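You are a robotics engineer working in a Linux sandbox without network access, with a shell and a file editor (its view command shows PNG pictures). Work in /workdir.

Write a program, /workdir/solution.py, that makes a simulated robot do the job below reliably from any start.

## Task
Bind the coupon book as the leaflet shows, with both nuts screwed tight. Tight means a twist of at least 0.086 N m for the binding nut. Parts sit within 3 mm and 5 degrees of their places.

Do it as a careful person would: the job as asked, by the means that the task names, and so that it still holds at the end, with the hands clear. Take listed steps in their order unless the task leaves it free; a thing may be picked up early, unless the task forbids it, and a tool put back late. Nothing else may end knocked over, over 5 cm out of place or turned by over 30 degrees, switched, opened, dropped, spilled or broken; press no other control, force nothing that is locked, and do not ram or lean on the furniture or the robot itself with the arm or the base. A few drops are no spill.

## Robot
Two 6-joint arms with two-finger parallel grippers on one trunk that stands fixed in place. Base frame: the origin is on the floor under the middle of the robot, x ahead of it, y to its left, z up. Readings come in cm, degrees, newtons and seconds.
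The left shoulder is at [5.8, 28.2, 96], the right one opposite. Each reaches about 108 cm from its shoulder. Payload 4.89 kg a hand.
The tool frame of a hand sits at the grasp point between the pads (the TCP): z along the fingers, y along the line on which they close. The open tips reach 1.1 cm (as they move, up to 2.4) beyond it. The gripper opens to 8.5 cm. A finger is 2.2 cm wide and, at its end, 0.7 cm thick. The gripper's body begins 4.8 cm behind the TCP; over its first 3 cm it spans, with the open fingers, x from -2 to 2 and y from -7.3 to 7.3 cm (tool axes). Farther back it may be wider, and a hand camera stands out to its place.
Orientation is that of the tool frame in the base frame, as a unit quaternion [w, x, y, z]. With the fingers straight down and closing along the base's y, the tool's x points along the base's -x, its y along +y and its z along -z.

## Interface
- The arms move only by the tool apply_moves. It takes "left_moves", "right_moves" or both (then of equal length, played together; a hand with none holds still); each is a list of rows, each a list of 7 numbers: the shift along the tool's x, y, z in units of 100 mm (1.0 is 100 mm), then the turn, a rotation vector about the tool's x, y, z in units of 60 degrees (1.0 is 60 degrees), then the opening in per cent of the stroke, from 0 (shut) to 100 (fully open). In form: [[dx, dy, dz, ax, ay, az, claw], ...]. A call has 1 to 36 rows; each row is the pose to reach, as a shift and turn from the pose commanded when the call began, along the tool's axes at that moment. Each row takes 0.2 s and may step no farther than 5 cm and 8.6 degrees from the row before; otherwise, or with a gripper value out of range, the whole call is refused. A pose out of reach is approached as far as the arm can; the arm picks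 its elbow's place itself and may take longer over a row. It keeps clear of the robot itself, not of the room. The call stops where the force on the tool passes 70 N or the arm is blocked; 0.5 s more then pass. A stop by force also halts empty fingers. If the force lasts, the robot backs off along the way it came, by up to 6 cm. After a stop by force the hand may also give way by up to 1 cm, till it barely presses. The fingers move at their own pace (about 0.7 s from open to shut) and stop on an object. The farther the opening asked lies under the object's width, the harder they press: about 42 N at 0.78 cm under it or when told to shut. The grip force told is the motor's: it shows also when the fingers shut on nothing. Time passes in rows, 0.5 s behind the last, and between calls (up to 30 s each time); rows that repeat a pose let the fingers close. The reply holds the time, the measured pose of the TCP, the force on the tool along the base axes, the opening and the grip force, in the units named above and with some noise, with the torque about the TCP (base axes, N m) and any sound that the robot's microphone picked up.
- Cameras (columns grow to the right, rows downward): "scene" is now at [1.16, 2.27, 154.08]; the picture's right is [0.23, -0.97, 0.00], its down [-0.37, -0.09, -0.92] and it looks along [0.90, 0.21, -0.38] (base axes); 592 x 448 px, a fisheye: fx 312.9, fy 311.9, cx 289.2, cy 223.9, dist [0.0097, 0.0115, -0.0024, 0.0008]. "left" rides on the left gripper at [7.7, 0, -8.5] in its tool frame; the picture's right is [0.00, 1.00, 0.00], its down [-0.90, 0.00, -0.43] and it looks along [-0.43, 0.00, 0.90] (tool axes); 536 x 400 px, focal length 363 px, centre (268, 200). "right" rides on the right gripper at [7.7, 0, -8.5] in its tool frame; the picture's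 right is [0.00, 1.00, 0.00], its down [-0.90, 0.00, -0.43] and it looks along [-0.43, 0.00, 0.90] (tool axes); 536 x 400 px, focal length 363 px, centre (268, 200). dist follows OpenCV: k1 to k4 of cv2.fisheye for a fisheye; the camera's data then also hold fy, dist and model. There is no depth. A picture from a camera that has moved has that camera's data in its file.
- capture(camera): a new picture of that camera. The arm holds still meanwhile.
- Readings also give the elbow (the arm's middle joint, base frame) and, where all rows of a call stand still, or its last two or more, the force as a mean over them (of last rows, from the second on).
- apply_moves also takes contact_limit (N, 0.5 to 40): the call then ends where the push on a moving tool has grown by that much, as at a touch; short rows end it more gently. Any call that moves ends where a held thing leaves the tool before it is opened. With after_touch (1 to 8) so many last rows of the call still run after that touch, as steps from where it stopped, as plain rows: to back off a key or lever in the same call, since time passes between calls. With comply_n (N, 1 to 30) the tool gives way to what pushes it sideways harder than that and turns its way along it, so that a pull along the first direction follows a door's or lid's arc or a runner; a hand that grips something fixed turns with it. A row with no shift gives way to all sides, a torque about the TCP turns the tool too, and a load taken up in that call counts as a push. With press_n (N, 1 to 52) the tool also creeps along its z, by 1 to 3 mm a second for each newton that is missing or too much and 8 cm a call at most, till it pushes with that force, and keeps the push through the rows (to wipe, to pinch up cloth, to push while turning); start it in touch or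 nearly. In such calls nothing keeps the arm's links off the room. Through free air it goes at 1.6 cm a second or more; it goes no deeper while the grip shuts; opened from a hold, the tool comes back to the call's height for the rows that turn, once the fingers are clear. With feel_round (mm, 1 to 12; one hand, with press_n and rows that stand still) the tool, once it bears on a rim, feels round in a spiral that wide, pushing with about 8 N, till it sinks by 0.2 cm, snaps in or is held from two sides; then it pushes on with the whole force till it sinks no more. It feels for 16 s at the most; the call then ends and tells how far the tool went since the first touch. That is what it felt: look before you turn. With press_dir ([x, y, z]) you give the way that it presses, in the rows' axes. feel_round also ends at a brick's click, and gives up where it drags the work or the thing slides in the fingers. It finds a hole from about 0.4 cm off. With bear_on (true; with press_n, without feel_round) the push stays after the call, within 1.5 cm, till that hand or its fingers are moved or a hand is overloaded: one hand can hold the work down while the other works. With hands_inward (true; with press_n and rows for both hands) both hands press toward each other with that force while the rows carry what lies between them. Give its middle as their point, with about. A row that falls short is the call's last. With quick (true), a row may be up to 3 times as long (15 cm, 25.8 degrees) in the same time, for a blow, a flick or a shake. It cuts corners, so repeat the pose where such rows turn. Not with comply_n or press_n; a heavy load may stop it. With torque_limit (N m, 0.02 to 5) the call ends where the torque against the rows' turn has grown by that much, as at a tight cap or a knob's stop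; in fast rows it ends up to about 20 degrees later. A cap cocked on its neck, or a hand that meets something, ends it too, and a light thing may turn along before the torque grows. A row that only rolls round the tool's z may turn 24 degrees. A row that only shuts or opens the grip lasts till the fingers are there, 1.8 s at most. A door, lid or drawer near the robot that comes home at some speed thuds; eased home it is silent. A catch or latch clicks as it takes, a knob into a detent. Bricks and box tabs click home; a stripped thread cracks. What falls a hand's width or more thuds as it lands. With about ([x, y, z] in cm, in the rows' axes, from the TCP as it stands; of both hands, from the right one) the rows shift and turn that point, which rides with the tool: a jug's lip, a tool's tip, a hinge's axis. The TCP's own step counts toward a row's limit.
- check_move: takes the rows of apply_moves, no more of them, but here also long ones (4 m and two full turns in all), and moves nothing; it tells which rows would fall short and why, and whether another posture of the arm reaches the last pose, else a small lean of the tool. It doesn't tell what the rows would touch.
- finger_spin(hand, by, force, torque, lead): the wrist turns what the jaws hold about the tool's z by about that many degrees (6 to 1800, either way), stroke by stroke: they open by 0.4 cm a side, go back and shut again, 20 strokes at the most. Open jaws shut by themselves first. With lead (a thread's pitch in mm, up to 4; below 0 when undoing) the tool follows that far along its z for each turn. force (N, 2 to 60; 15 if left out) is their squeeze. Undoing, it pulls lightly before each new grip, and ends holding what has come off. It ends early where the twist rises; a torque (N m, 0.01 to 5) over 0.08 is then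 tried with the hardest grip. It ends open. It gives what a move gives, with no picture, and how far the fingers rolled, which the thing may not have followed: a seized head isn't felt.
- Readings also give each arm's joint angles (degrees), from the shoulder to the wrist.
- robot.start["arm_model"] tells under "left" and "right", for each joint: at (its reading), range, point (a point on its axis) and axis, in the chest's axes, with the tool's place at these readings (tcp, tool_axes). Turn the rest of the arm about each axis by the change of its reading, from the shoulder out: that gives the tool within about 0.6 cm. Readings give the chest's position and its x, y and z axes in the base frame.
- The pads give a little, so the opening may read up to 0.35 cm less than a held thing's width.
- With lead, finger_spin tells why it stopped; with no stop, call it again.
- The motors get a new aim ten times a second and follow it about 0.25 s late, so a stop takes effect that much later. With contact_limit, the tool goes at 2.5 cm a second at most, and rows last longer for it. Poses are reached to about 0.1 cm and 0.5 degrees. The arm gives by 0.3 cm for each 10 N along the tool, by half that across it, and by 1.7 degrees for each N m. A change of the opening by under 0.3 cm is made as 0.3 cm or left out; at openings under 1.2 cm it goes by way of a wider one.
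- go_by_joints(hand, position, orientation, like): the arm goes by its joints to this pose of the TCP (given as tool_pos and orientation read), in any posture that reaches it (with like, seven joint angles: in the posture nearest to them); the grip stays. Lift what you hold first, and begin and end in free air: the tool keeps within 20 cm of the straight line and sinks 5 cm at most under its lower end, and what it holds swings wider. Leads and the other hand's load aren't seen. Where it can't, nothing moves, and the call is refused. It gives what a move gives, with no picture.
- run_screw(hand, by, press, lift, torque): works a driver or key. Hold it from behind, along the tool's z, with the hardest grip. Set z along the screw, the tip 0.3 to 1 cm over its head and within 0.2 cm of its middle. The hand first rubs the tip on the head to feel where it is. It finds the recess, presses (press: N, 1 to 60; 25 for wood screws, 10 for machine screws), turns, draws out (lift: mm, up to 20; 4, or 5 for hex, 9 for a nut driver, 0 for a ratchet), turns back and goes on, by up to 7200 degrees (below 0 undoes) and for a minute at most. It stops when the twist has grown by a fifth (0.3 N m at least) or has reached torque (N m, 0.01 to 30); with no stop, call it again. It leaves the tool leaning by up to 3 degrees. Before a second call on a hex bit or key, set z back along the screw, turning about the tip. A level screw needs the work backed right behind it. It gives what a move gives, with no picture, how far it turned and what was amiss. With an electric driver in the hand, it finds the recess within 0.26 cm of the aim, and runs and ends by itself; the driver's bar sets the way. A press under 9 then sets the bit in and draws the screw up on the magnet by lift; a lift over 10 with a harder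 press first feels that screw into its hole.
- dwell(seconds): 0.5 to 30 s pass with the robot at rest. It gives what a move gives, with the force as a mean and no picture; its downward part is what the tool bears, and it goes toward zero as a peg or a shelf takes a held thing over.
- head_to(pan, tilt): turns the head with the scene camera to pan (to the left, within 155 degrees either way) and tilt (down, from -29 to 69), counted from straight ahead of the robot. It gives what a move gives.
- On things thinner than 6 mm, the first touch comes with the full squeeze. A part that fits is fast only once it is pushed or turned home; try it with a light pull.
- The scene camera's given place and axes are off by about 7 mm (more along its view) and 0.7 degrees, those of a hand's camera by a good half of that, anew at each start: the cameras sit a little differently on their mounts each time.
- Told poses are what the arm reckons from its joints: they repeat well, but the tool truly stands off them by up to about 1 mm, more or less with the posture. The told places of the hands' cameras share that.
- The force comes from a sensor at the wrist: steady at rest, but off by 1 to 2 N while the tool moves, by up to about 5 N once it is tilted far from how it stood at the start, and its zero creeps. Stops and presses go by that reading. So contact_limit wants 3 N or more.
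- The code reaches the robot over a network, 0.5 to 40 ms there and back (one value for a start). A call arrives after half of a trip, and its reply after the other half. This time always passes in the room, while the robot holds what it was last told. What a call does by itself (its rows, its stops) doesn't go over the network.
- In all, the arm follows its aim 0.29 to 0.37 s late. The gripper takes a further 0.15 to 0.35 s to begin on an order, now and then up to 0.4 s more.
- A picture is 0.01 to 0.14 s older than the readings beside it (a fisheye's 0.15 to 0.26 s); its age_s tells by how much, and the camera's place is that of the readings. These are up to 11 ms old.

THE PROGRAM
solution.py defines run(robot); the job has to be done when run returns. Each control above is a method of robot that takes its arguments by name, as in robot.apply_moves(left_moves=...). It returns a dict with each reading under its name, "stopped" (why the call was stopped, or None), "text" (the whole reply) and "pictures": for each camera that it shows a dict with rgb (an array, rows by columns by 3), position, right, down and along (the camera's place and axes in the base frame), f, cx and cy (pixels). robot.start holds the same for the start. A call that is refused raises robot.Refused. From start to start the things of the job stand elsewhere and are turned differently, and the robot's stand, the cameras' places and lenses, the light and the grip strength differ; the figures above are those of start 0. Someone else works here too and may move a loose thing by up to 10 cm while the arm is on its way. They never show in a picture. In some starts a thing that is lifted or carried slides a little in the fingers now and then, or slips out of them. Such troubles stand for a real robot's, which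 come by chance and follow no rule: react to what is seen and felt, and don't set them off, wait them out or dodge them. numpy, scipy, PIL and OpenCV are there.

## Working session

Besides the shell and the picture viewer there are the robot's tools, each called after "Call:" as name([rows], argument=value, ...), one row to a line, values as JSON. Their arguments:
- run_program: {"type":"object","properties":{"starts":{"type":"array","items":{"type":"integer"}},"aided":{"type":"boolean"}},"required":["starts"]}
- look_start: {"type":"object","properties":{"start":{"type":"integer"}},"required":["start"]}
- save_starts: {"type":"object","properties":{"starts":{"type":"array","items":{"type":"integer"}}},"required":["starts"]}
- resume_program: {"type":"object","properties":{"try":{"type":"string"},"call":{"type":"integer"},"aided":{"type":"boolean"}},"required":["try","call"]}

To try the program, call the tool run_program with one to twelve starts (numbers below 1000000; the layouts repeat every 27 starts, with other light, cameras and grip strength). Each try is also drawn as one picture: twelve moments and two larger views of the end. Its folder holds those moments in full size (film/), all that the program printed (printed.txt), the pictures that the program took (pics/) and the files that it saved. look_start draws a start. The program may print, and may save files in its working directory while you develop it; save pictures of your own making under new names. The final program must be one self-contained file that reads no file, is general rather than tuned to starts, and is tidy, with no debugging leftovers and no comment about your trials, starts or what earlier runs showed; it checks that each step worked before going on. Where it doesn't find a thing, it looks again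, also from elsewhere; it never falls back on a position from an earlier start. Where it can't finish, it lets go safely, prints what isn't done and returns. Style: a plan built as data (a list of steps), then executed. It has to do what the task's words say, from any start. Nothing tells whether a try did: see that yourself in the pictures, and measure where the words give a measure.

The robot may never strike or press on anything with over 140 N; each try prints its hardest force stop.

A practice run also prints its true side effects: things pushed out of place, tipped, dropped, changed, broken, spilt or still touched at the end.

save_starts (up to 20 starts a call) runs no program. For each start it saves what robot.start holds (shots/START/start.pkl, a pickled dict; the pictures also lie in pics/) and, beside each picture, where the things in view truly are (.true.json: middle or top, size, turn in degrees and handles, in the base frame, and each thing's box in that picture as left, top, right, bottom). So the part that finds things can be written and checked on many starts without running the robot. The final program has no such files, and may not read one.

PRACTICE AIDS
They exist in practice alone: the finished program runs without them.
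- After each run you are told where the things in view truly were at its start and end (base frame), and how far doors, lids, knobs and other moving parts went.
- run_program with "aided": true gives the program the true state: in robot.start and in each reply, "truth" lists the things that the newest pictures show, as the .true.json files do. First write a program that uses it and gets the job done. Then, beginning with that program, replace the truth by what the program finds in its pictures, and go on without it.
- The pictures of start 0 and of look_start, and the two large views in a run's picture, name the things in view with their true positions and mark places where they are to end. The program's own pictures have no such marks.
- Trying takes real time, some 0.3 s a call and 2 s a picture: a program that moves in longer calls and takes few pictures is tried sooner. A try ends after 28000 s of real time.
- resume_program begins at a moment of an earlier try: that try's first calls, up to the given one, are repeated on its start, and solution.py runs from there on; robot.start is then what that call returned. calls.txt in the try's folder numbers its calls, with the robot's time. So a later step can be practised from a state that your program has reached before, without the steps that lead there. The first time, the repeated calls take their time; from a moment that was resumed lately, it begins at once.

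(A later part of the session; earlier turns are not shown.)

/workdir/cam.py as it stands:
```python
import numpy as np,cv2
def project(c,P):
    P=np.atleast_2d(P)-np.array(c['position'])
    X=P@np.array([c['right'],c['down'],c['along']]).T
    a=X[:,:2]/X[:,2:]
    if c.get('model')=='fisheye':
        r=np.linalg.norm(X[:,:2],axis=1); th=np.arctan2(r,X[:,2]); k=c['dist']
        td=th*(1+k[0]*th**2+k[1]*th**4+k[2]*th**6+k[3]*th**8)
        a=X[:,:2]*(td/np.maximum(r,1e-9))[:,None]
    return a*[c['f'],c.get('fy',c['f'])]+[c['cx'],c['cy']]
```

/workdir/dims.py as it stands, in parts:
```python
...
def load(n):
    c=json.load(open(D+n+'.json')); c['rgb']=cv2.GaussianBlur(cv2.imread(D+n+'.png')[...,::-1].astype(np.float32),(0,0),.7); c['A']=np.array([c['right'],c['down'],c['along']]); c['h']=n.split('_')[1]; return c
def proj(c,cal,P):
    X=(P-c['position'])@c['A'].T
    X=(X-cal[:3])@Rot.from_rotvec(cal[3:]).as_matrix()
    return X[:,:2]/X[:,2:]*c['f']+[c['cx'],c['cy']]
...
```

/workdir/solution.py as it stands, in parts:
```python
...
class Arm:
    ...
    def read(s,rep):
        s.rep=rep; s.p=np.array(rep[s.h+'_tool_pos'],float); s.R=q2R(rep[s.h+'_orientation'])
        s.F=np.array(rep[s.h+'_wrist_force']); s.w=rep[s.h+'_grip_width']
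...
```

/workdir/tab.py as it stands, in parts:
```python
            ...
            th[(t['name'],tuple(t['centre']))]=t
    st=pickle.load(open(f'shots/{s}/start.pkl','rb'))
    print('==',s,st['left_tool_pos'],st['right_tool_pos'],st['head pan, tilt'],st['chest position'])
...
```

View /workdir/v/a.png

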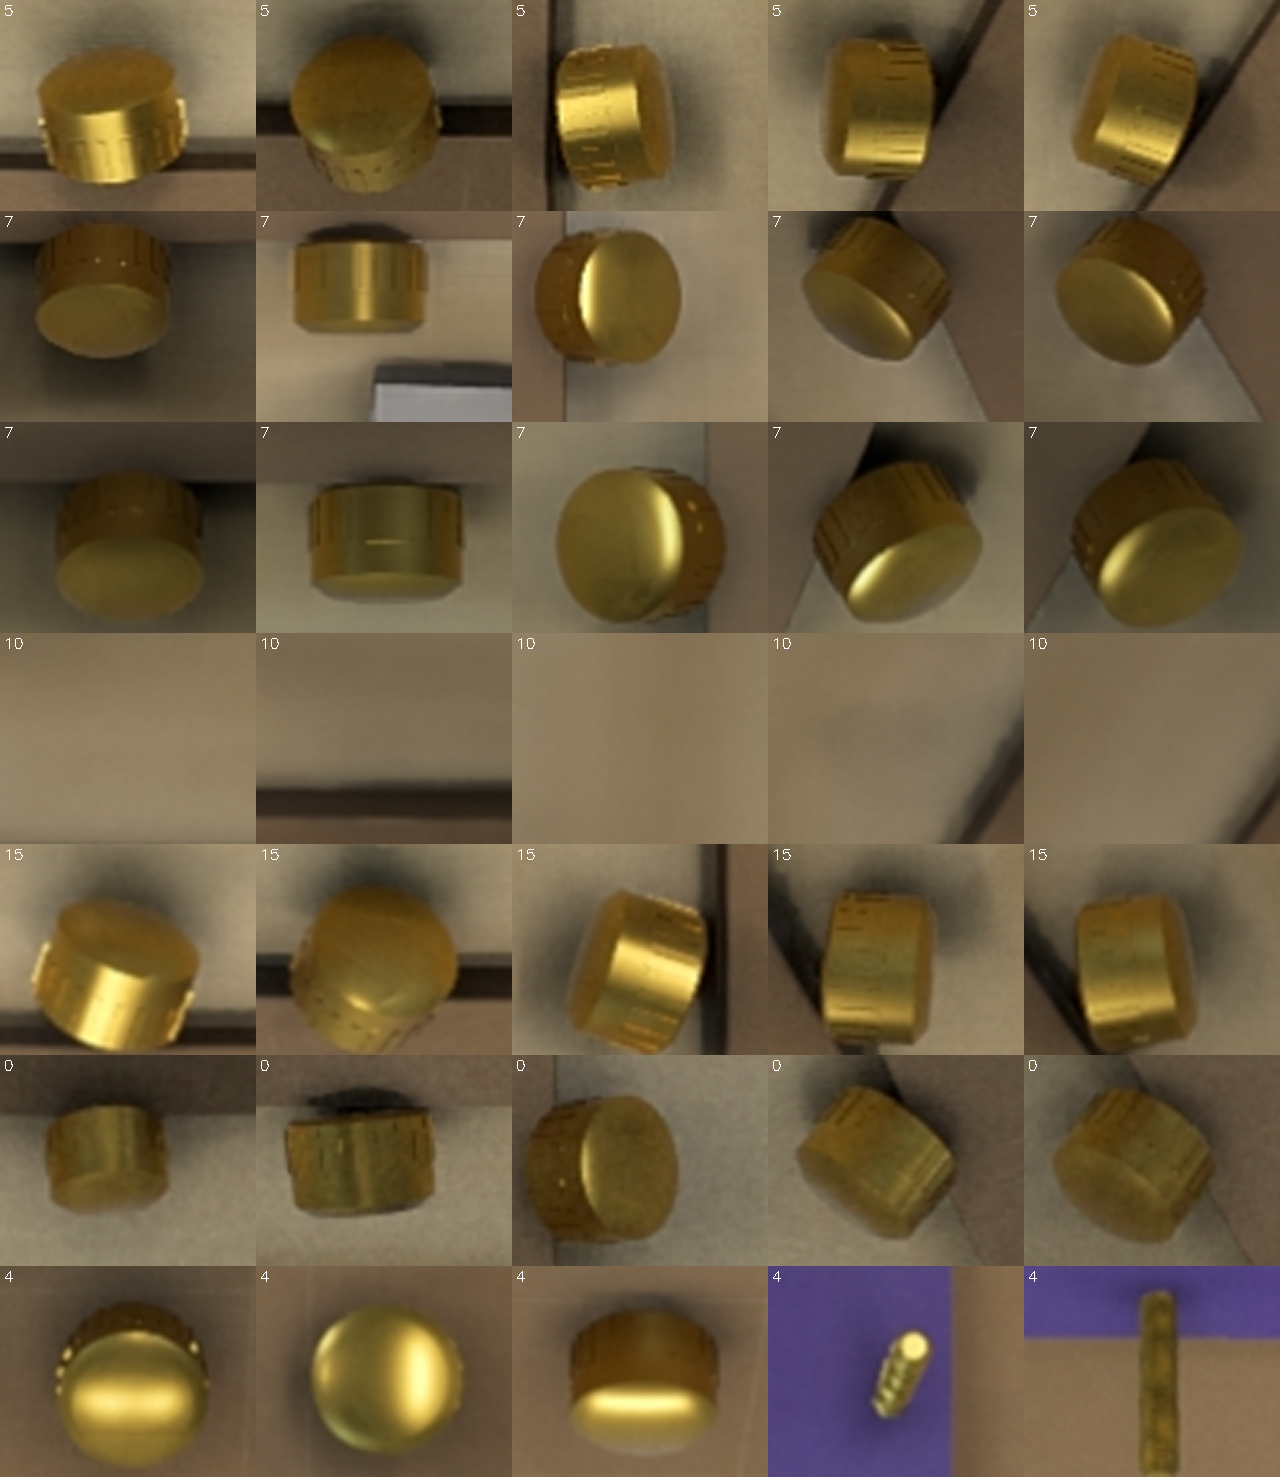

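```bash
cd /workdir; cat > colstat.py <<'E'
import pickle,json,numpy as np,cv2
from cam import *
import collections
S=collections.defaultdict(list)
def lc(c): 
    c=np.log(np.array(c,float)+6); return [c[0]-c[1],c[2]-c[1],c.mean()]
for s in range(40):
    st=pickle.load(open(f'shots/{s}/start.pkl','rb'))
    for cn in ['left','right','scene']:
        c=st['pictures'][cn]; T=json.load(open(f'shots/{s}/pics/000_{cn}.true.json'))['things']
        al={t['name']:t for k in ['scene','left','right'] for t in json.load(open(f'shots/{s}/pics/000_{k}.true.json'))['things']}
        b=np.array(al['blue coupon']['centre'])+[2.4,-21.5,-1]
        def samp(P):
            p=project(c,np.array(P)); H,W=c['rgb'].shape[:2]
            ok=(p>2).all(1)&(p<[W-3,H-3]).all(1)
            if cn!='scene': ok&=p[:,1]<245
            if ok.sum()<.5*len(p): return None
            p=p[ok].round().astype(int); return np.median(c['rgb'][p[:,1],p[:,0]],0)
        sg=1 if cn=='left' else -1
        bd=samp([b+[x,y*sg,0] for x in np.linspace(-15,-5,8) for y in ([12,13,31,32,33] if cn!='scene' else [-10,-5,0,5,10])])
        if bd is None: continue
        S[(cn=='scene','board')].append(lc(bd)+[0,0,0])
        tb=samp([b+[-18,y*sg,-.6] for y in np.linspace(10,30,8)])
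        if tb is not None: S[(cn=='scene','table')].append(lc(tb)+list(np.subtract(lc(tb),lc(bd))))
        for t in T:
            n=t['name']; C=np.array(t['centre']); a=np.radians(t['yaw']); u=np.array([np.cos(a),np.sin(a),0])
            if 'board' in n or 'leaf' in n: continue
            if 'nut' in n: P=[C+[x,y,.3] for x in(-.4,0,.4) for y in(-.4,0,.4)]
            elif 'bar' in n: P=[C+u*k+[0,0,.45] for k in np.linspace(-4,4,9)]
            elif 'back' in n: P=[C+u*k+[0,0,-1.1] for k in np.linspace(-4,4,9)]
            else: P=[C+u*k+[1.6,0,.1] for k in np.linspace(-4,4,9)]
            v=samp(P)
            if v is not None: S[(cn=='scene',n)].append(lc(v)+list(np.subtract(lc(v),lc(bd))))
np.set_printoptions(precision=2,suppress=True,linewidth=170)
for k in sorted(S):
    a=np.array(S[k]); print(k,len(a),'\n   med',np.median(a,0),'lo',np.percentile(a,3,0),'hi',np.percentile(a,97,0))
E
python3 colstat.py
```

```text
(False, 'back cover') 8 
   med [ 0.21  0.67  4.32  0.    0.93 -0.06] lo [ 0.14  0.6   4.22 -0.02  0.9  -0.1 ] hi [0.29 0.73 4.53 0.03 0.96 0.02]
(False, 'binding bar') 5 
   med [ 0.17 -0.3   4.84 -0.02 -0.02  0.32] lo [ 0.16 -0.33  4.55 -0.04 -0.07  0.22] hi [ 0.2  -0.25  4.88  0.   -0.    0.33]
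(False, 'binding nut') 27 
   med [ 0.2  -0.8   4.51 -0.01 -0.54 -0.02] lo [ 0.13 -0.96  4.   -0.06 -0.68 -0.39] hi [ 0.31 -0.3   4.9   0.06 -0.02  0.41]
(False, 'blue coupon') 12 
   med [-0.36  0.32  4.95 -0.56  0.57  0.38] lo [-0.42  0.24  4.85 -0.57  0.55  0.36] hi [-0.29  0.36  5.11 -0.54  0.59  0.46]
(False, 'board') 53 
   med [ 0.2  -0.26  4.51  0.    0.    0.  ] lo [ 0.15 -0.34  4.29  0.    0.    0.  ] hi [ 0.27 -0.21  4.69  0.    0.    0.  ]
(False, 'green coupon') 21 
   med [-0.45 -0.43  4.7  -0.66 -0.17  0.24] lo [-0.5  -0.47  4.51 -0.68 -0.18  0.15] hi [-0.4  -0.38  4.93 -0.64 -0.14  0.29]
(False, 'pink coupon') 7 
   med [0.4  0.19 4.9  0.18 0.45 0.52] lo [0.36 0.14 4.79 0.17 0.44 0.45] hi [0.47 0.23 5.02 0.21 0.47 0.57]
(False, 'table') 50 
   med [ 0.12 -0.22  4.93 -0.09  0.04  0.42] lo [ 0.06 -0.28  4.74 -0.11  0.01  0.31] hi [ 0.2  -0.16  5.11 -0.06  0.07  0.51]
(False, 'yellow coupon') 27 
   med [ 0.09 -0.85  4.92 -0.11 -0.59  0.37] lo [ 0.04 -0.94  4.79 -0.13 -0.62  0.27] hi [ 0.18 -0.79  5.06 -0.09 -0.57  0.46]
(True, 'back cover') 33 
   med [ 0.22  0.67  4.53  0.01  0.94 -0.12] lo [ 0.16  0.61  4.3  -0.02  0.88 -0.15] hi [ 0.28  0.73  4.78  0.04  0.96 -0.1 ]
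(True, 'binding bar') 40 
   med [ 0.21 -0.31  4.62  0.01 -0.05 -0.03] lo [ 0.03 -0.39  3.52 -0.21 -0.15 -1.03] hi [ 0.29 -0.01  5.07  0.12  0.27  0.24]
(True, 'binding nut') 76 
   med [ 0.2  -0.33  4.58 -0.   -0.06 -0.08] lo [ 0.01 -0.73  3.69 -0.2  -0.49 -0.99] hi [0.28 0.04 5.02 0.06 0.29 0.29]
(True, 'blue coupon') 40 
   med [-0.33  0.28  4.94 -0.54  0.55  0.29] lo [-0.41  0.04  4.53 -0.58  0.3  -0.08] hi [ 0.    0.41  5.21 -0.18  0.62  0.36]
(True, 'board') 40 
   med [ 0.21 -0.26  4.66  0.    0.    0.  ] lo [ 0.16 -0.31  4.45  0.    0.    0.  ] hi [ 0.25 -0.2   4.9   0.    0.    0.  ]
(True, 'front cover') 40 
   med [ 0.21  0.51  4.59  0.    0.77 -0.12] lo [ 0.06 -0.05  4.32 -0.11  0.2  -0.22] hi [0.27 0.7  5.   0.05 0.95 0.33]
(True, 'green coupon') 40 
   med [-0.43 -0.38  4.84 -0.64 -0.13  0.15] lo [-0.49 -0.46  4.58 -0.67 -0.18  0.06] hi [-0.2  -0.2   5.07 -0.42  0.02  0.23]
(True, 'pink coupon') 40 
   med [0.34 0.18 5.14 0.14 0.45 0.46] lo [ 0.29 -0.02  4.8   0.08  0.29  0.22] hi [0.4  0.35 5.38 0.19 0.56 0.55]
(True, 'table') 40 
   med [ 0.11 -0.22  5.01 -0.09  0.04  0.34] lo [ 0.07 -0.27  4.78 -0.11  0.01  0.22] hi [ 0.16 -0.18  5.24 -0.06  0.06  0.39]
(True, 'yellow coupon') 40 
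   med [ 0.09 -0.75  4.96 -0.11 -0.49  0.3 ] lo [ 0.05 -0.89  4.43 -0.14 -0.6  -0.22] hi [ 0.16 -0.5   5.16 -0.04 -0.29  0.37]
```

```bash
cd /workdir; mkdir -p src; cat > src/a_base.py <<'E'
"""Bind the coupon book: stack the leaves on the posts, add the bar, screw both nuts tight.

Lengths are in cm, angles in degrees, poses are 4 x 4 matrices in the base frame.
"""
from dataclasses import dataclass
from itertools import product

import cv2
import numpy as np
from scipy.ndimage import map_coordinates
from scipy.optimize import least_squares
from scipy.spatial import ConvexHull
from scipy.spatial.transform import Rotation


class Trouble(Exception):
    """A step did not work out."""


# ---------------------------------------------------------------- geometry

UP = np.array([0.0, 0.0, 1.0])


def shift(x=0.0, y=0.0, z=0.0):
    pose = np.eye(4)
    pose[:3, 3] = x, y, z
    return pose


def turn(x=0.0, y=0.0, z=0.0):
    pose = np.eye(4)
    pose[:3, :3] = Rotation.from_rotvec([x, y, z], degrees=True).as_matrix()
    return pose


def from_six(six):
    return shift(*six[:3]) @ turn(*six[3:])


def to_six(pose):
    return np.r_[pose[:3, 3], Rotation.from_matrix(pose[:3, :3]).as_rotvec(degrees=True)]


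def inverse(pose):
    return np.linalg.inv(pose)


def carry(pose, points):
    return np.asarray(points, float) @ pose[:3, :3].T + pose[:3, 3]


def placed(pose, position):
    """The same orientation at another position."""
    return shift(*(position - pose[:3, 3])) @ pose


def unit(vectors):
    return vectors / np.maximum(np.linalg.norm(vectors, axis=-1, keepdims=True), 1e-9)


def angle_between(a, b):
    return np.degrees(np.arccos(np.clip(unit(a) @ unit(b), -1, 1)))


def swing(a, b):
    """The least turn that takes direction a to direction b."""
    return turn(*unit(np.cross(a, b)) * angle_between(a, b))


def yaw_of(pose):
    return np.degrees(np.arctan2(pose[1, 0], pose[0, 0]))


def levelled(pose, z):
    return shift(pose[0, 3], pose[1, 3], z) @ turn(z=yaw_of(pose))


def box_points(xs, ys, zs):
    return np.array(list(product(xs, ys, zs)), float)


# ---------------------------------------------------------------- the arms

DOWN = turn(y=180)
STROKE = 8.55
FULL_STRETCH = 81.0
WRIST_LENGTH = 24.2


def tool_turn(yaw, lean=(0.0, 0.0)):
    """Fingers down, rolled by yaw, then leant about the base's x and y."""
    return turn(*lean) @ turn(z=yaw) @ DOWN


def yaw_and_lean(pose):
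    lean = swing(-UP, pose[:3, 2])
    return yaw_of(inverse(lean) @ pose @ DOWN), to_six(lean)[3:5]


def tip_reach(opening):
    """How far the finger tips stand out beyond the TCP: they swing on links of 5.7 cm."""
    sine = 0.643 - (8.5 - opening) / 11.4
    return 1.13 + 5.7 * (np.sqrt(1 - sine ** 2) - 0.766)


def finger_points(opening):
    """Points on the finger whose pad lies on the +y side of the tool."""
    pad, tip = opening / 2, tip_reach(opening)
    across = np.linspace(-1.1, 1.1, 5)
    return np.vstack([box_points(across, (pad, pad + 0.7), (tip, tip - 0.6, tip - 1.2)),
                      box_points(across, (pad, pad + 1.3), (tip - 1.8, tip - 2.7)),
                      box_points((-1.5, 1.5), (pad, pad + 2.2), (tip - 3.7,)),
                      box_points((-2.0, 2.0), (pad, pad + 3.1), (-4.8,))])


def hand_points(opening):
    finger = finger_points(opening)
    body = box_points((-3.8, 0, 3.8), (-6.0, 0, 6.0), (-7.8, -14.0))
    camera = box_points((6.0, 10.0), (-2.5, 2.5), (-7.3, -11.0))
    return np.vstack([finger, finger * [1, -1, 1], body, camera])


class Arm:
    """One arm, moved by poses in the base frame."""

    def __init__(self, robot, name):
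        self.robot, self.name = robot, name
        self.side = 1 if name == "left" else -1
        self.shoulder = np.add(robot.start["arm_model"][name]["point"][0], robot.start["chest position"])
        self.note(robot.start)
        self.aim = self.pose
        self.asked = STROKE
        self.eye = inverse(self.pose) @ told_pose(robot.start["pictures"][name])
        self.mount = np.eye(4)
        self.load = None

    def note(self, reply):
        w, x, y, z = reply[self.name + "_orientation"]
        self.pose = shift(*reply[self.name + "_tool_pos"])
        self.pose[:3, :3] = Rotation.from_quat([x, y, z, w]).as_matrix()
        self.opening = reply[self.name + "_grip_width"]
        self.squeeze = reply[self.name + "_grasp_force"]
        self.force = np.array(reply[self.name + "_wrist_force"])
        self.moment = np.array(reply[self.name + "_moment"])
        self.reply = reply

    def stretch(self, pose):
        """The span of upper arm and forearm that a tool pose needs."""
        wrist = pose[:3, 3] - WRIST_LENGTH * pose[:3, 2] - self.shoulder
        heading = np.arctan2(wrist[1], wrist[0]) + self.side * np.arcsin(13.3 / np.hypot(*wrist[:2]))
        across = np.array([-np.sin(heading), np.cos(heading), 0.0])
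        span = wrist - 10.0 * unit(np.cross(pose[:3, 2], across))
        return np.linalg.norm(span - across * (span @ across))

    def reaches(self, pose, spare=0.0):
        return self.stretch(pose) <= FULL_STRETCH - spare and abs(yaw_and_lean(pose)[0]) < 135

    def drawn_in(self, pose):
        """The pose itself, or the nearest one toward the shoulder that the arm can reach."""
        while self.stretch(pose) > FULL_STRETCH + 0.4:
            pose = shift(*0.3 * unit((self.shoulder - pose[:3, 3]) * [1, 1, 0])) @ pose
        return pose

    def follow(self, poses, **options):
        """Run through poses in one call; True if something stopped the hand."""
        claw = float(np.clip(100 * self.asked / STROKE, 0, 100))
        rows = [(to_six(inverse(self.aim) @ pose) / [10, 10, 10, 60, 60, 60]).tolist() + [claw]
                for pose in poses]
        self.note(self.robot.apply_moves(**{self.name + "_moves": rows}, **options))
        stopped = self.reply["stopped"] is not None
        off = to_six(inverse(poses[-1]) @ self.pose)
        if stopped or options.get("press_n") or np.linalg.norm(off[:3]) > 1.0:
            self.aim = self.pose
        else:
            self.aim = poses[-1] @ from_six(off * (0.3 if np.linalg.norm(self.force) < 3 else 0.0))
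        return stopped

    def line(self, start, goal, step):
        (yaw0, lean0), (yaw1, lean1) = yaw_and_lean(start), yaw_and_lean(goal)
        way = goal[:3, 3] - start[:3, 3]
        turning = abs(yaw1 - yaw0) + np.linalg.norm(lean1 - lean0)
        count = int(max(np.linalg.norm(way) / step, turning / 7.5)) + 1
        return [self.drawn_in(shift(*start[:3, 3] + way * t)
                              @ tool_turn(yaw0 + (yaw1 - yaw0) * t, lean0 + (lean1 - lean0) * t))
                for t in np.arange(1, count + 1) / count]

    def move(self, *goals, step=3.0, settle=2, **options):
        """Go along straight lines through the goals; True if something stopped the hand."""
        poses = []
        for goal in goals:
            poses += self.line(poses[-1] if poses else self.aim, goal, step)
        poses += poses[-1:] * settle
        for first in range(0, len(poses), 22):
            if self.follow(poses[first:first + 22], **options):
                return True
        return False

    def feel(self, goal, force=4.0, step=0.4):
        """Go gently to the goal; True if the hand touched something on the way."""
        return self.move(goal, step=step, contact_limit=force)

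    def set_fingers(self, opening):
        self.asked = min(opening, STROKE)
        self.follow([self.aim] * 4)

    def look(self):
        picture = self.robot.capture(camera=self.name)["pictures"][self.name]
        return View(picture, self.mount, self.pose, self.opening, self.load)
E
cat > src/b_vision.py <<'E'


# ---------------------------------------------------------------- pictures

BOARD_HUE = np.array([0.20, -0.26])


def told_pose(picture):
    pose = shift(*picture["position"])
    pose[:3, :3] = np.array([picture["right"], picture["down"], picture["along"]]).T
    return pose


def hue_of(rgb):
    """Red and blue against green, on a log scale: the same in light and shade."""
    logs = np.log(np.maximum(rgb, 0) + 6)
    return logs[..., ::2] - logs[..., 1:2]


class View:
    """A hand camera's picture, with the colour cast taken out and the hand's own fingers masked."""

    def __init__(self, picture, mount, tool, opening, load=None):
        self.told, self.tool = told_pose(picture), tool
        self.set_mount(mount)
        self.focal, self.centre = picture["f"], np.array([picture["cx"], picture["cy"]])
        self.rgb = cv2.GaussianBlur(np.asarray(picture["rgb"], np.float32), (0, 0), 0.7)
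        hue = hue_of(self.rgb)
        self.light = np.log(self.rgb + 6).mean(axis=2)
        brown = (np.abs(hue - BOARD_HUE).max(axis=2) < 0.15) & (self.light > 3.8)
        cast = np.median(hue[brown], axis=0) - BOARD_HUE if brown.mean() > 0.1 else 0.0
        self.hue = (hue - cast).astype(np.float32)
        self.free = np.zeros(self.light.shape, np.uint8)
        self.free[3:-3, 3:-3] = 1
        for side in (1, -1):
            self.hide(carry(tool, finger_points(opening) * [1, side, 1]))
        self.free_of_fingers = self.free.copy()
        self.held = load[0] if load else None
        if load:
            self.hide(carry(tool @ load[1], load[0].corners))

    def set_mount(self, mount):
        self.pose = self.told @ mount
        self.to_camera = inverse(self.pose)

    def project(self, points):
        seen = carry(self.to_camera, points)
        return seen[..., :2] / np.maximum(seen[..., 2:], 1.0) * self.focal + self.centre

    def scale_at(self, point):
        """Pixels to the cm."""
        return self.focal / max(carry(self.to_camera, point)[2], 1.0)

    def on_plane(self, pixels, z):
        rays = np.insert((np.asarray(pixels, float) - self.centre) / self.focal, 2, 1.0, axis=-1)
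        rays = rays @ self.pose[:3, :3].T
        return self.pose[:3, 3] + rays * (z - self.pose[2, 3]) / np.minimum(rays[..., 2:], -0.3)

    def hide(self, points):
        hull = cv2.convexHull(np.round(self.project(points)).astype(np.int32))
        cv2.fillConvexPoly(self.free, hull, 0)
        cv2.polylines(self.free, [hull], True, 0, 9)

    def shows(self, pixels, thing=None):
        free = self.free_of_fingers if thing is self.held else self.free
        return sample(free, pixels, order=0) > 0

    def likeness(self, hue, spread=0.16):
        return np.exp(-((self.hue - np.float32(hue)) ** 2).sum(axis=2) / (2 * spread ** 2))

    def from_above(self, image, z, cell):
        """The image laid onto the level plane z; also the x and y of its first cell."""
        rows, columns = self.light.shape
        corners = self.on_plane([(0, 0), (columns, 0), (0, rows), (columns, rows)], z)[:, :2]
        low = np.maximum(corners.min(axis=0), self.pose[:2, 3] - 45)
        high = np.minimum(corners.max(axis=0), self.pose[:2, 3] + 45)
        x, y = np.meshgrid(np.arange(low[0], high[0], cell), np.arange(low[1], high[1], cell))
        pixels = self.project(np.dstack([x, y, np.full_like(x, z)])).astype(np.float32)
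        return cv2.remap(image.astype(np.float32), pixels, None, cv2.INTER_LINEAR), low


def sample(image, pixels, order=1):
    where = [pixels[..., 1], pixels[..., 0]]
    if image.ndim == 2:
        return map_coordinates(image, where, order=order)
    return np.stack([map_coordinates(image[..., k], where, order=order) for k in range(image.shape[2])], -1)


# ---------------------------------------------------------------- the parts

HOLES = np.array([[0.0, 5.0, 0.0], [0.0, -5.0, 0.0]])
HOLE_RADIUS = 0.3
POST_RADIUS, POST_HEIGHT = 0.2, 2.5


class Plate:
    """A flat part. Its frame lies on its top face, midway between the holes, with x toward the spine."""

    def __init__(self, name, hue, spine, fore, half, thick, tab=None, punched=True):
        self.name, self.hue, self.thick, self.tab, self.punched = name, hue, thick, tab, punched
        self.spine, self.fore, self.half = spine, fore, half
        outline = [(-fore, -half), (spine, -half), (spine, half), (-fore, half)]
        if tab is not None:
            outline += [(-fore, tab + 1.5), (-fore - 0.8, tab + 1.5), (-fore - 0.8, tab - 1.5), (-fore, tab - 1.5)]
        self.outline = np.insert(np.array(outline), 2, 0.0, axis=1)
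        self.corners = np.vstack([self.outline, self.outline - thick * UP])
        self.middle = np.array([(spine - fore) / 2, 0.0, -thick / 2])
        points, normals = [], []
        for a, b in zip(self.outline, np.roll(self.outline, -1, axis=0)):
            length = np.linalg.norm(b - a)
            for along in np.linspace(0.3, length - 0.3, int(length / 0.4)):
                points.append(a + unit(b - a) * along)
                normals.append(np.cross(unit(b - a), UP))
        self.on_hole = np.arange(len(points) + 32 * punched) >= len(points)
        for hole, angle in product(HOLES[:2 * punched], np.arange(16) * np.pi / 8):
            outward = np.array([np.cos(angle), np.sin(angle), 0.0])
            points.append(hole + HOLE_RADIUS * outward)
            normals.append(-outward)
        self.points, self.normals = np.array(points), np.array(normals)

    def fore_at(self, y):
        return self.fore + (0.8 if self.tab is not None and abs(y - self.tab) < 2.6 else 0.0)

    def likeness(self, view):
        return view.likeness(self.hue)

    def standing_out(self, view, pose):
        return self.likeness(view)

    def edges(self, view, pose, reach):
        """Where the picture has the part's edges, looking up to reach (cm) from where the pose puts them."""
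        points = carry(pose, self.points)
        normals = self.normals @ pose[:3, :3].T
        pixels = view.project(points)
        along = unit(view.project(points + 0.01 * np.cross(pose[:3, 2], normals)) - pixels)
        across = np.c_[along[:, 1], -along[:, 0]]
        across *= np.sign(((view.project(points + 0.01 * normals) - pixels) * across).sum(axis=1))[:, None]
        facing = (unit(view.pose[:3, 3] - points) * normals).sum(axis=1)
        use = view.shows(pixels, self)
        if reach < 0.2:
            use &= facing * self.thick < 0.025
        if reach > 0.35:
            use &= ~self.on_hole
        span = max(reach * view.scale_at(pose[:3, 3]), 2.5)
        return trace(view, self.points[use], pixels[use], across[use], span, view.rgb, self.likeness(view))

    def template(self, yaw, cell):
        """+1 on the part, -1 round it and in its holes, as seen from above."""
        size = int(9.5 / cell)
        x, y = np.meshgrid(*[np.arange(-size, size + 1) * cell] * 2)
        local = carry(turn(z=-yaw), np.dstack([x, y, 0 * x]))
        inside = np.zeros(x.shape, np.uint8)
        corners = np.round((carry(turn(z=yaw), self.outline)[:, :2] / cell + size) * 16).astype(np.int32)
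        cv2.fillPoly(inside, [corners], 1, shift=4)
        band = cv2.dilate(inside, np.ones((7, 7), np.uint8)) - inside
        weights = inside / inside.sum() - band / band.sum()
        in_hole = np.hypot(local[..., 0], np.abs(local[..., 1]) - HOLES[0, 1]) < HOLE_RADIUS
        weights[in_hole] -= 0.15 / in_hole.sum()
        return weights.astype(np.float32)


class Bar(Plate):
    """The bar has the board's hue; it only stands out by being lighter."""

    def likeness(self, view):
        return view.likeness(self.hue, 0.12) * (view.light > 3.7)

    def standing_out(self, view, pose):
        width = int(2.6 * view.scale_at(pose[:3, 3])) | 1
        light = cv2.GaussianBlur(view.light, (0, 0), 1.0)
        ground = cv2.morphologyEx(light, cv2.MORPH_OPEN, np.ones((width, width), np.uint8))
        return self.likeness(view) * np.clip((light - ground - 0.06) / 0.15, 0, 1)


PURPLE, BRASS = (0.21, 0.67), (0.18, -0.85)
BACK = Plate("back cover", PURPLE, 0.9, 4.9, 7.6, 0.3, punched=False)
BLUE = Plate("blue coupon", (-0.36, 0.31), 0.8, 4.1, 7.4, 0.2, tab=-5.4)
GREEN = Plate("green coupon", (-0.46, -0.43), 0.8, 4.1, 7.4, 0.2, tab=-1.8)
YELLOW = Plate("yellow coupon", (0.09, -0.85), 0.8, 4.1, 7.4, 0.2, tab=1.8)
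PINK = Plate("pink coupon", (0.38, 0.19), 0.8, 4.1, 7.4, 0.2, tab=5.4)
FRONT = Plate("front cover", PURPLE, 0.9, 4.2, 7.6, 0.3)
BAR = Bar("binding bar", (0.18, -0.28), 0.8, 0.8, 7.4, 0.9)


# ---------------------------------------------------------------- fitting the parts to pictures

@dataclass
class Edges:
    """Points of a part (in its own frame) and the edges that one picture has for them."""
    view: View
    points: np.ndarray
    pixels: np.ndarray
    across: np.ndarray
    sought: int

    def misses(self, pose):
        return ((self.view.project(carry(pose, self.points)) - self.pixels) * self.across).sum(axis=1)


def trace(view, points, pixels, across, span, image, likeness):
    """Look across each expected edge for the sharpest change that has the part's colour on its inner side."""
    steps = np.arange(-span - 0.5, span + 0.6, 0.5)
    lines = pixels[:, None] + steps[:, None] * across[:, None]
    change = sample(image, lines + 0.5 * across[:, None]) - sample(image, lines - 0.5 * across[:, None])
    slope = np.linalg.norm(change, axis=-1)
    inner = sample(likeness, lines - 2.5 * across[:, None])
    score = slope * np.minimum(inner * 2, 1) * np.exp(-0.5 * (steps / span) ** 2)
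    peak = (slope[:, 1:-1] >= slope[:, :-2]) & (slope[:, 1:-1] > slope[:, 2:])
    score = score[:, 1:-1] * peak
    row, best = np.arange(len(points)), score.argmax(axis=1)
    before, top, after = (slope[row, best + k] for k in range(3))
    fine = 0.25 * (before - after) / np.minimum(before - 2 * top + after, -1e-6)
    found = pixels + (steps[best + 1] + fine)[:, None] * across
    good = score[row, best] > 4.0
    return Edges(view, points[good], found[good], across[good], len(points))


@dataclass
class Fit:
    pose: np.ndarray
    edges: list

    @property
    def matched(self):
        return sum(int((np.abs(e.misses(self.pose)) < 0.9).sum()) for e in self.edges)

    @property
    def quality(self):
        """The share of the edges in view that lie where the pose puts them."""
        return self.matched / max(sum(e.sought for e in self.edges), 40)


LYING = (5.0, 5.0, 0.1, 0.3, 0.3, 30.0)
ANYHOW = (5.0, 5.0, 1.0, 10.0, 10.0, 30.0)


def fit(thing, views, guess, doubt=LYING, reaches=(0.5, 0.3, 0.15, 0.08)):
    """Move the guess till the thing's edges lie on those of the views; doubt is how far it may be off."""
    six = np.zeros(6)
    for reach in reaches:
        edges = [thing.edges(view, guess @ from_six(six), reach) for view in views]

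        def misses(trial):
            pose = guess @ from_six(trial)
            return np.concatenate([e.misses(pose) for e in edges])

        six = settle(misses, six, np.array(doubt), softness=0.4 + 4 * reach)
    return Fit(guess @ from_six(six), edges)


def settle(misses, start, doubt, softness):
    """Least squares that discounts stray edges and keeps the unknowns near zero as far as they are in doubt."""
    def residuals(trial):
        off = misses(trial)
        return np.r_[np.sign(off) * softness * np.sqrt(np.log1p((off / softness) ** 2)), 0.7 * trial / doubt]

    return least_squares(residuals, start, method="lm", max_nfev=12 * len(start), xtol=1e-4, ftol=1e-4).x


def guesses(plate, view, z, count=3, cell=0.2):
    """The places on the level plane z that look most like the plate."""
    centre = shift(*view.on_plane(view.centre, z))
    free = view.free_of_fingers if plate is view.held else view.free
    image, corner = view.from_above((plate.standing_out(view, centre) - 0.3) * free, z, cell)
    yaws = np.arange(0, 180 if plate is BAR else 360, 4)
    scores = np.array([cv2.filter2D(image, -1, plate.template(yaw, cell), borderType=cv2.BORDER_CONSTANT)
                       for yaw in yaws])
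    found = []
    while len(found) < count and scores.max() > 0.25:
        k, row, column = np.unravel_index(scores.argmax(), scores.shape)
        found.append(shift(*corner + cell * np.array([column, row]), z) @ turn(z=yaws[k]))
        alike = np.abs((yaws - yaws[k] + 180) % 360 - 180) < 90
        scores[alike, max(row - 20, 0):row + 20, max(column - 20, 0):column + 20] = 0
    return found
E
cat > dev.py <<'E'
import glob,json,pickle,sys,time
exec(''.join(open(f).read() for f in sorted(glob.glob('/workdir/src/*.py'))))
np.set_printoptions(precision=2,suppress=True,linewidth=170)
def loadview(f,opening=8.5,mount=np.eye(4),load=None,eye=None):
    c=json.load(open(f[:-3]+'json')); c['rgb']=cv2.imread(f)[...,::-1].copy()
    if eye is None:
        eye=np.eye(4); eye[:3,:3]=np.array([[0,1,0],[-.9028,0,-.4302],[-.4302,0,.9028]]).T; eye[:3,3]=7.76,0,-8.5
    return View(c,mount,told_pose(c)@inverse(eye),opening,load)
def draw(v,fits=(),s=1):
    im=np.clip(v.rgb,0,255).astype(np.uint8)[...,::-1].copy()
    im[(cv2.morphologyEx(v.free,cv2.MORPH_GRADIENT,np.ones((2,2),np.uint8))>0)]=(255,255,0)
    im=cv2.resize(im,None,fx=s,fy=s,interpolation=cv2.INTER_CUBIC)
    for f in fits:
        for e in f.edges:
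            if e.view is not v: continue
            for p,m in zip(v.project(carry(f.pose,e.points)),e.misses(f.pose)):
                cv2.circle(im,tuple(np.round(((p+.5)*s-.5)*16).astype(int)),16,(0,255,0) if abs(m)<.9 else (0,0,255),-1,cv2.LINE_AA,4)
    return im
def grid(ims,cols,out='/workdir/v/a.png'):
    ims=list(ims); ims+=[ims[0]*0]*(-len(ims)%cols)
    cv2.imwrite(out,np.vstack([np.hstack(ims[i:i+cols]) for i in range(0,len(ims),cols)]))
E
cat > build.sh <<'E'
#!/bin/bash
cd /workdir; cat src/*.py "$@" > solution.py; python3 -m py_compile solution.py
E
chmod +x build.sh
cat > x1.py <<'E'


def run(robot):
    arms=[Arm(robot,n) for n in ('left','right')]
    for a in arms: a.move(shift(55,42*a.side,100)@tool_turn(90*a.side),step=4.5)
    for a in arms:
        for y in ((24,0) if a.side>0 else (-42,-18)):
            R=tool_turn(90*a.side,(-25*a.side,0))
            g=placed(R@a.eye,np.array([83,y,109.]))@inverse(a.eye)
            a.move(g,step=4.5); print(a.stretch(g),to_six(inverse(g)@a.pose).round(2),a.reply['stopped']); a.look()
        a.move(shift(55,42*a.side,100)@tool_turn(90*a.side),step=4.5)
E
./build.sh x1.py
```

```text
(no output)
```

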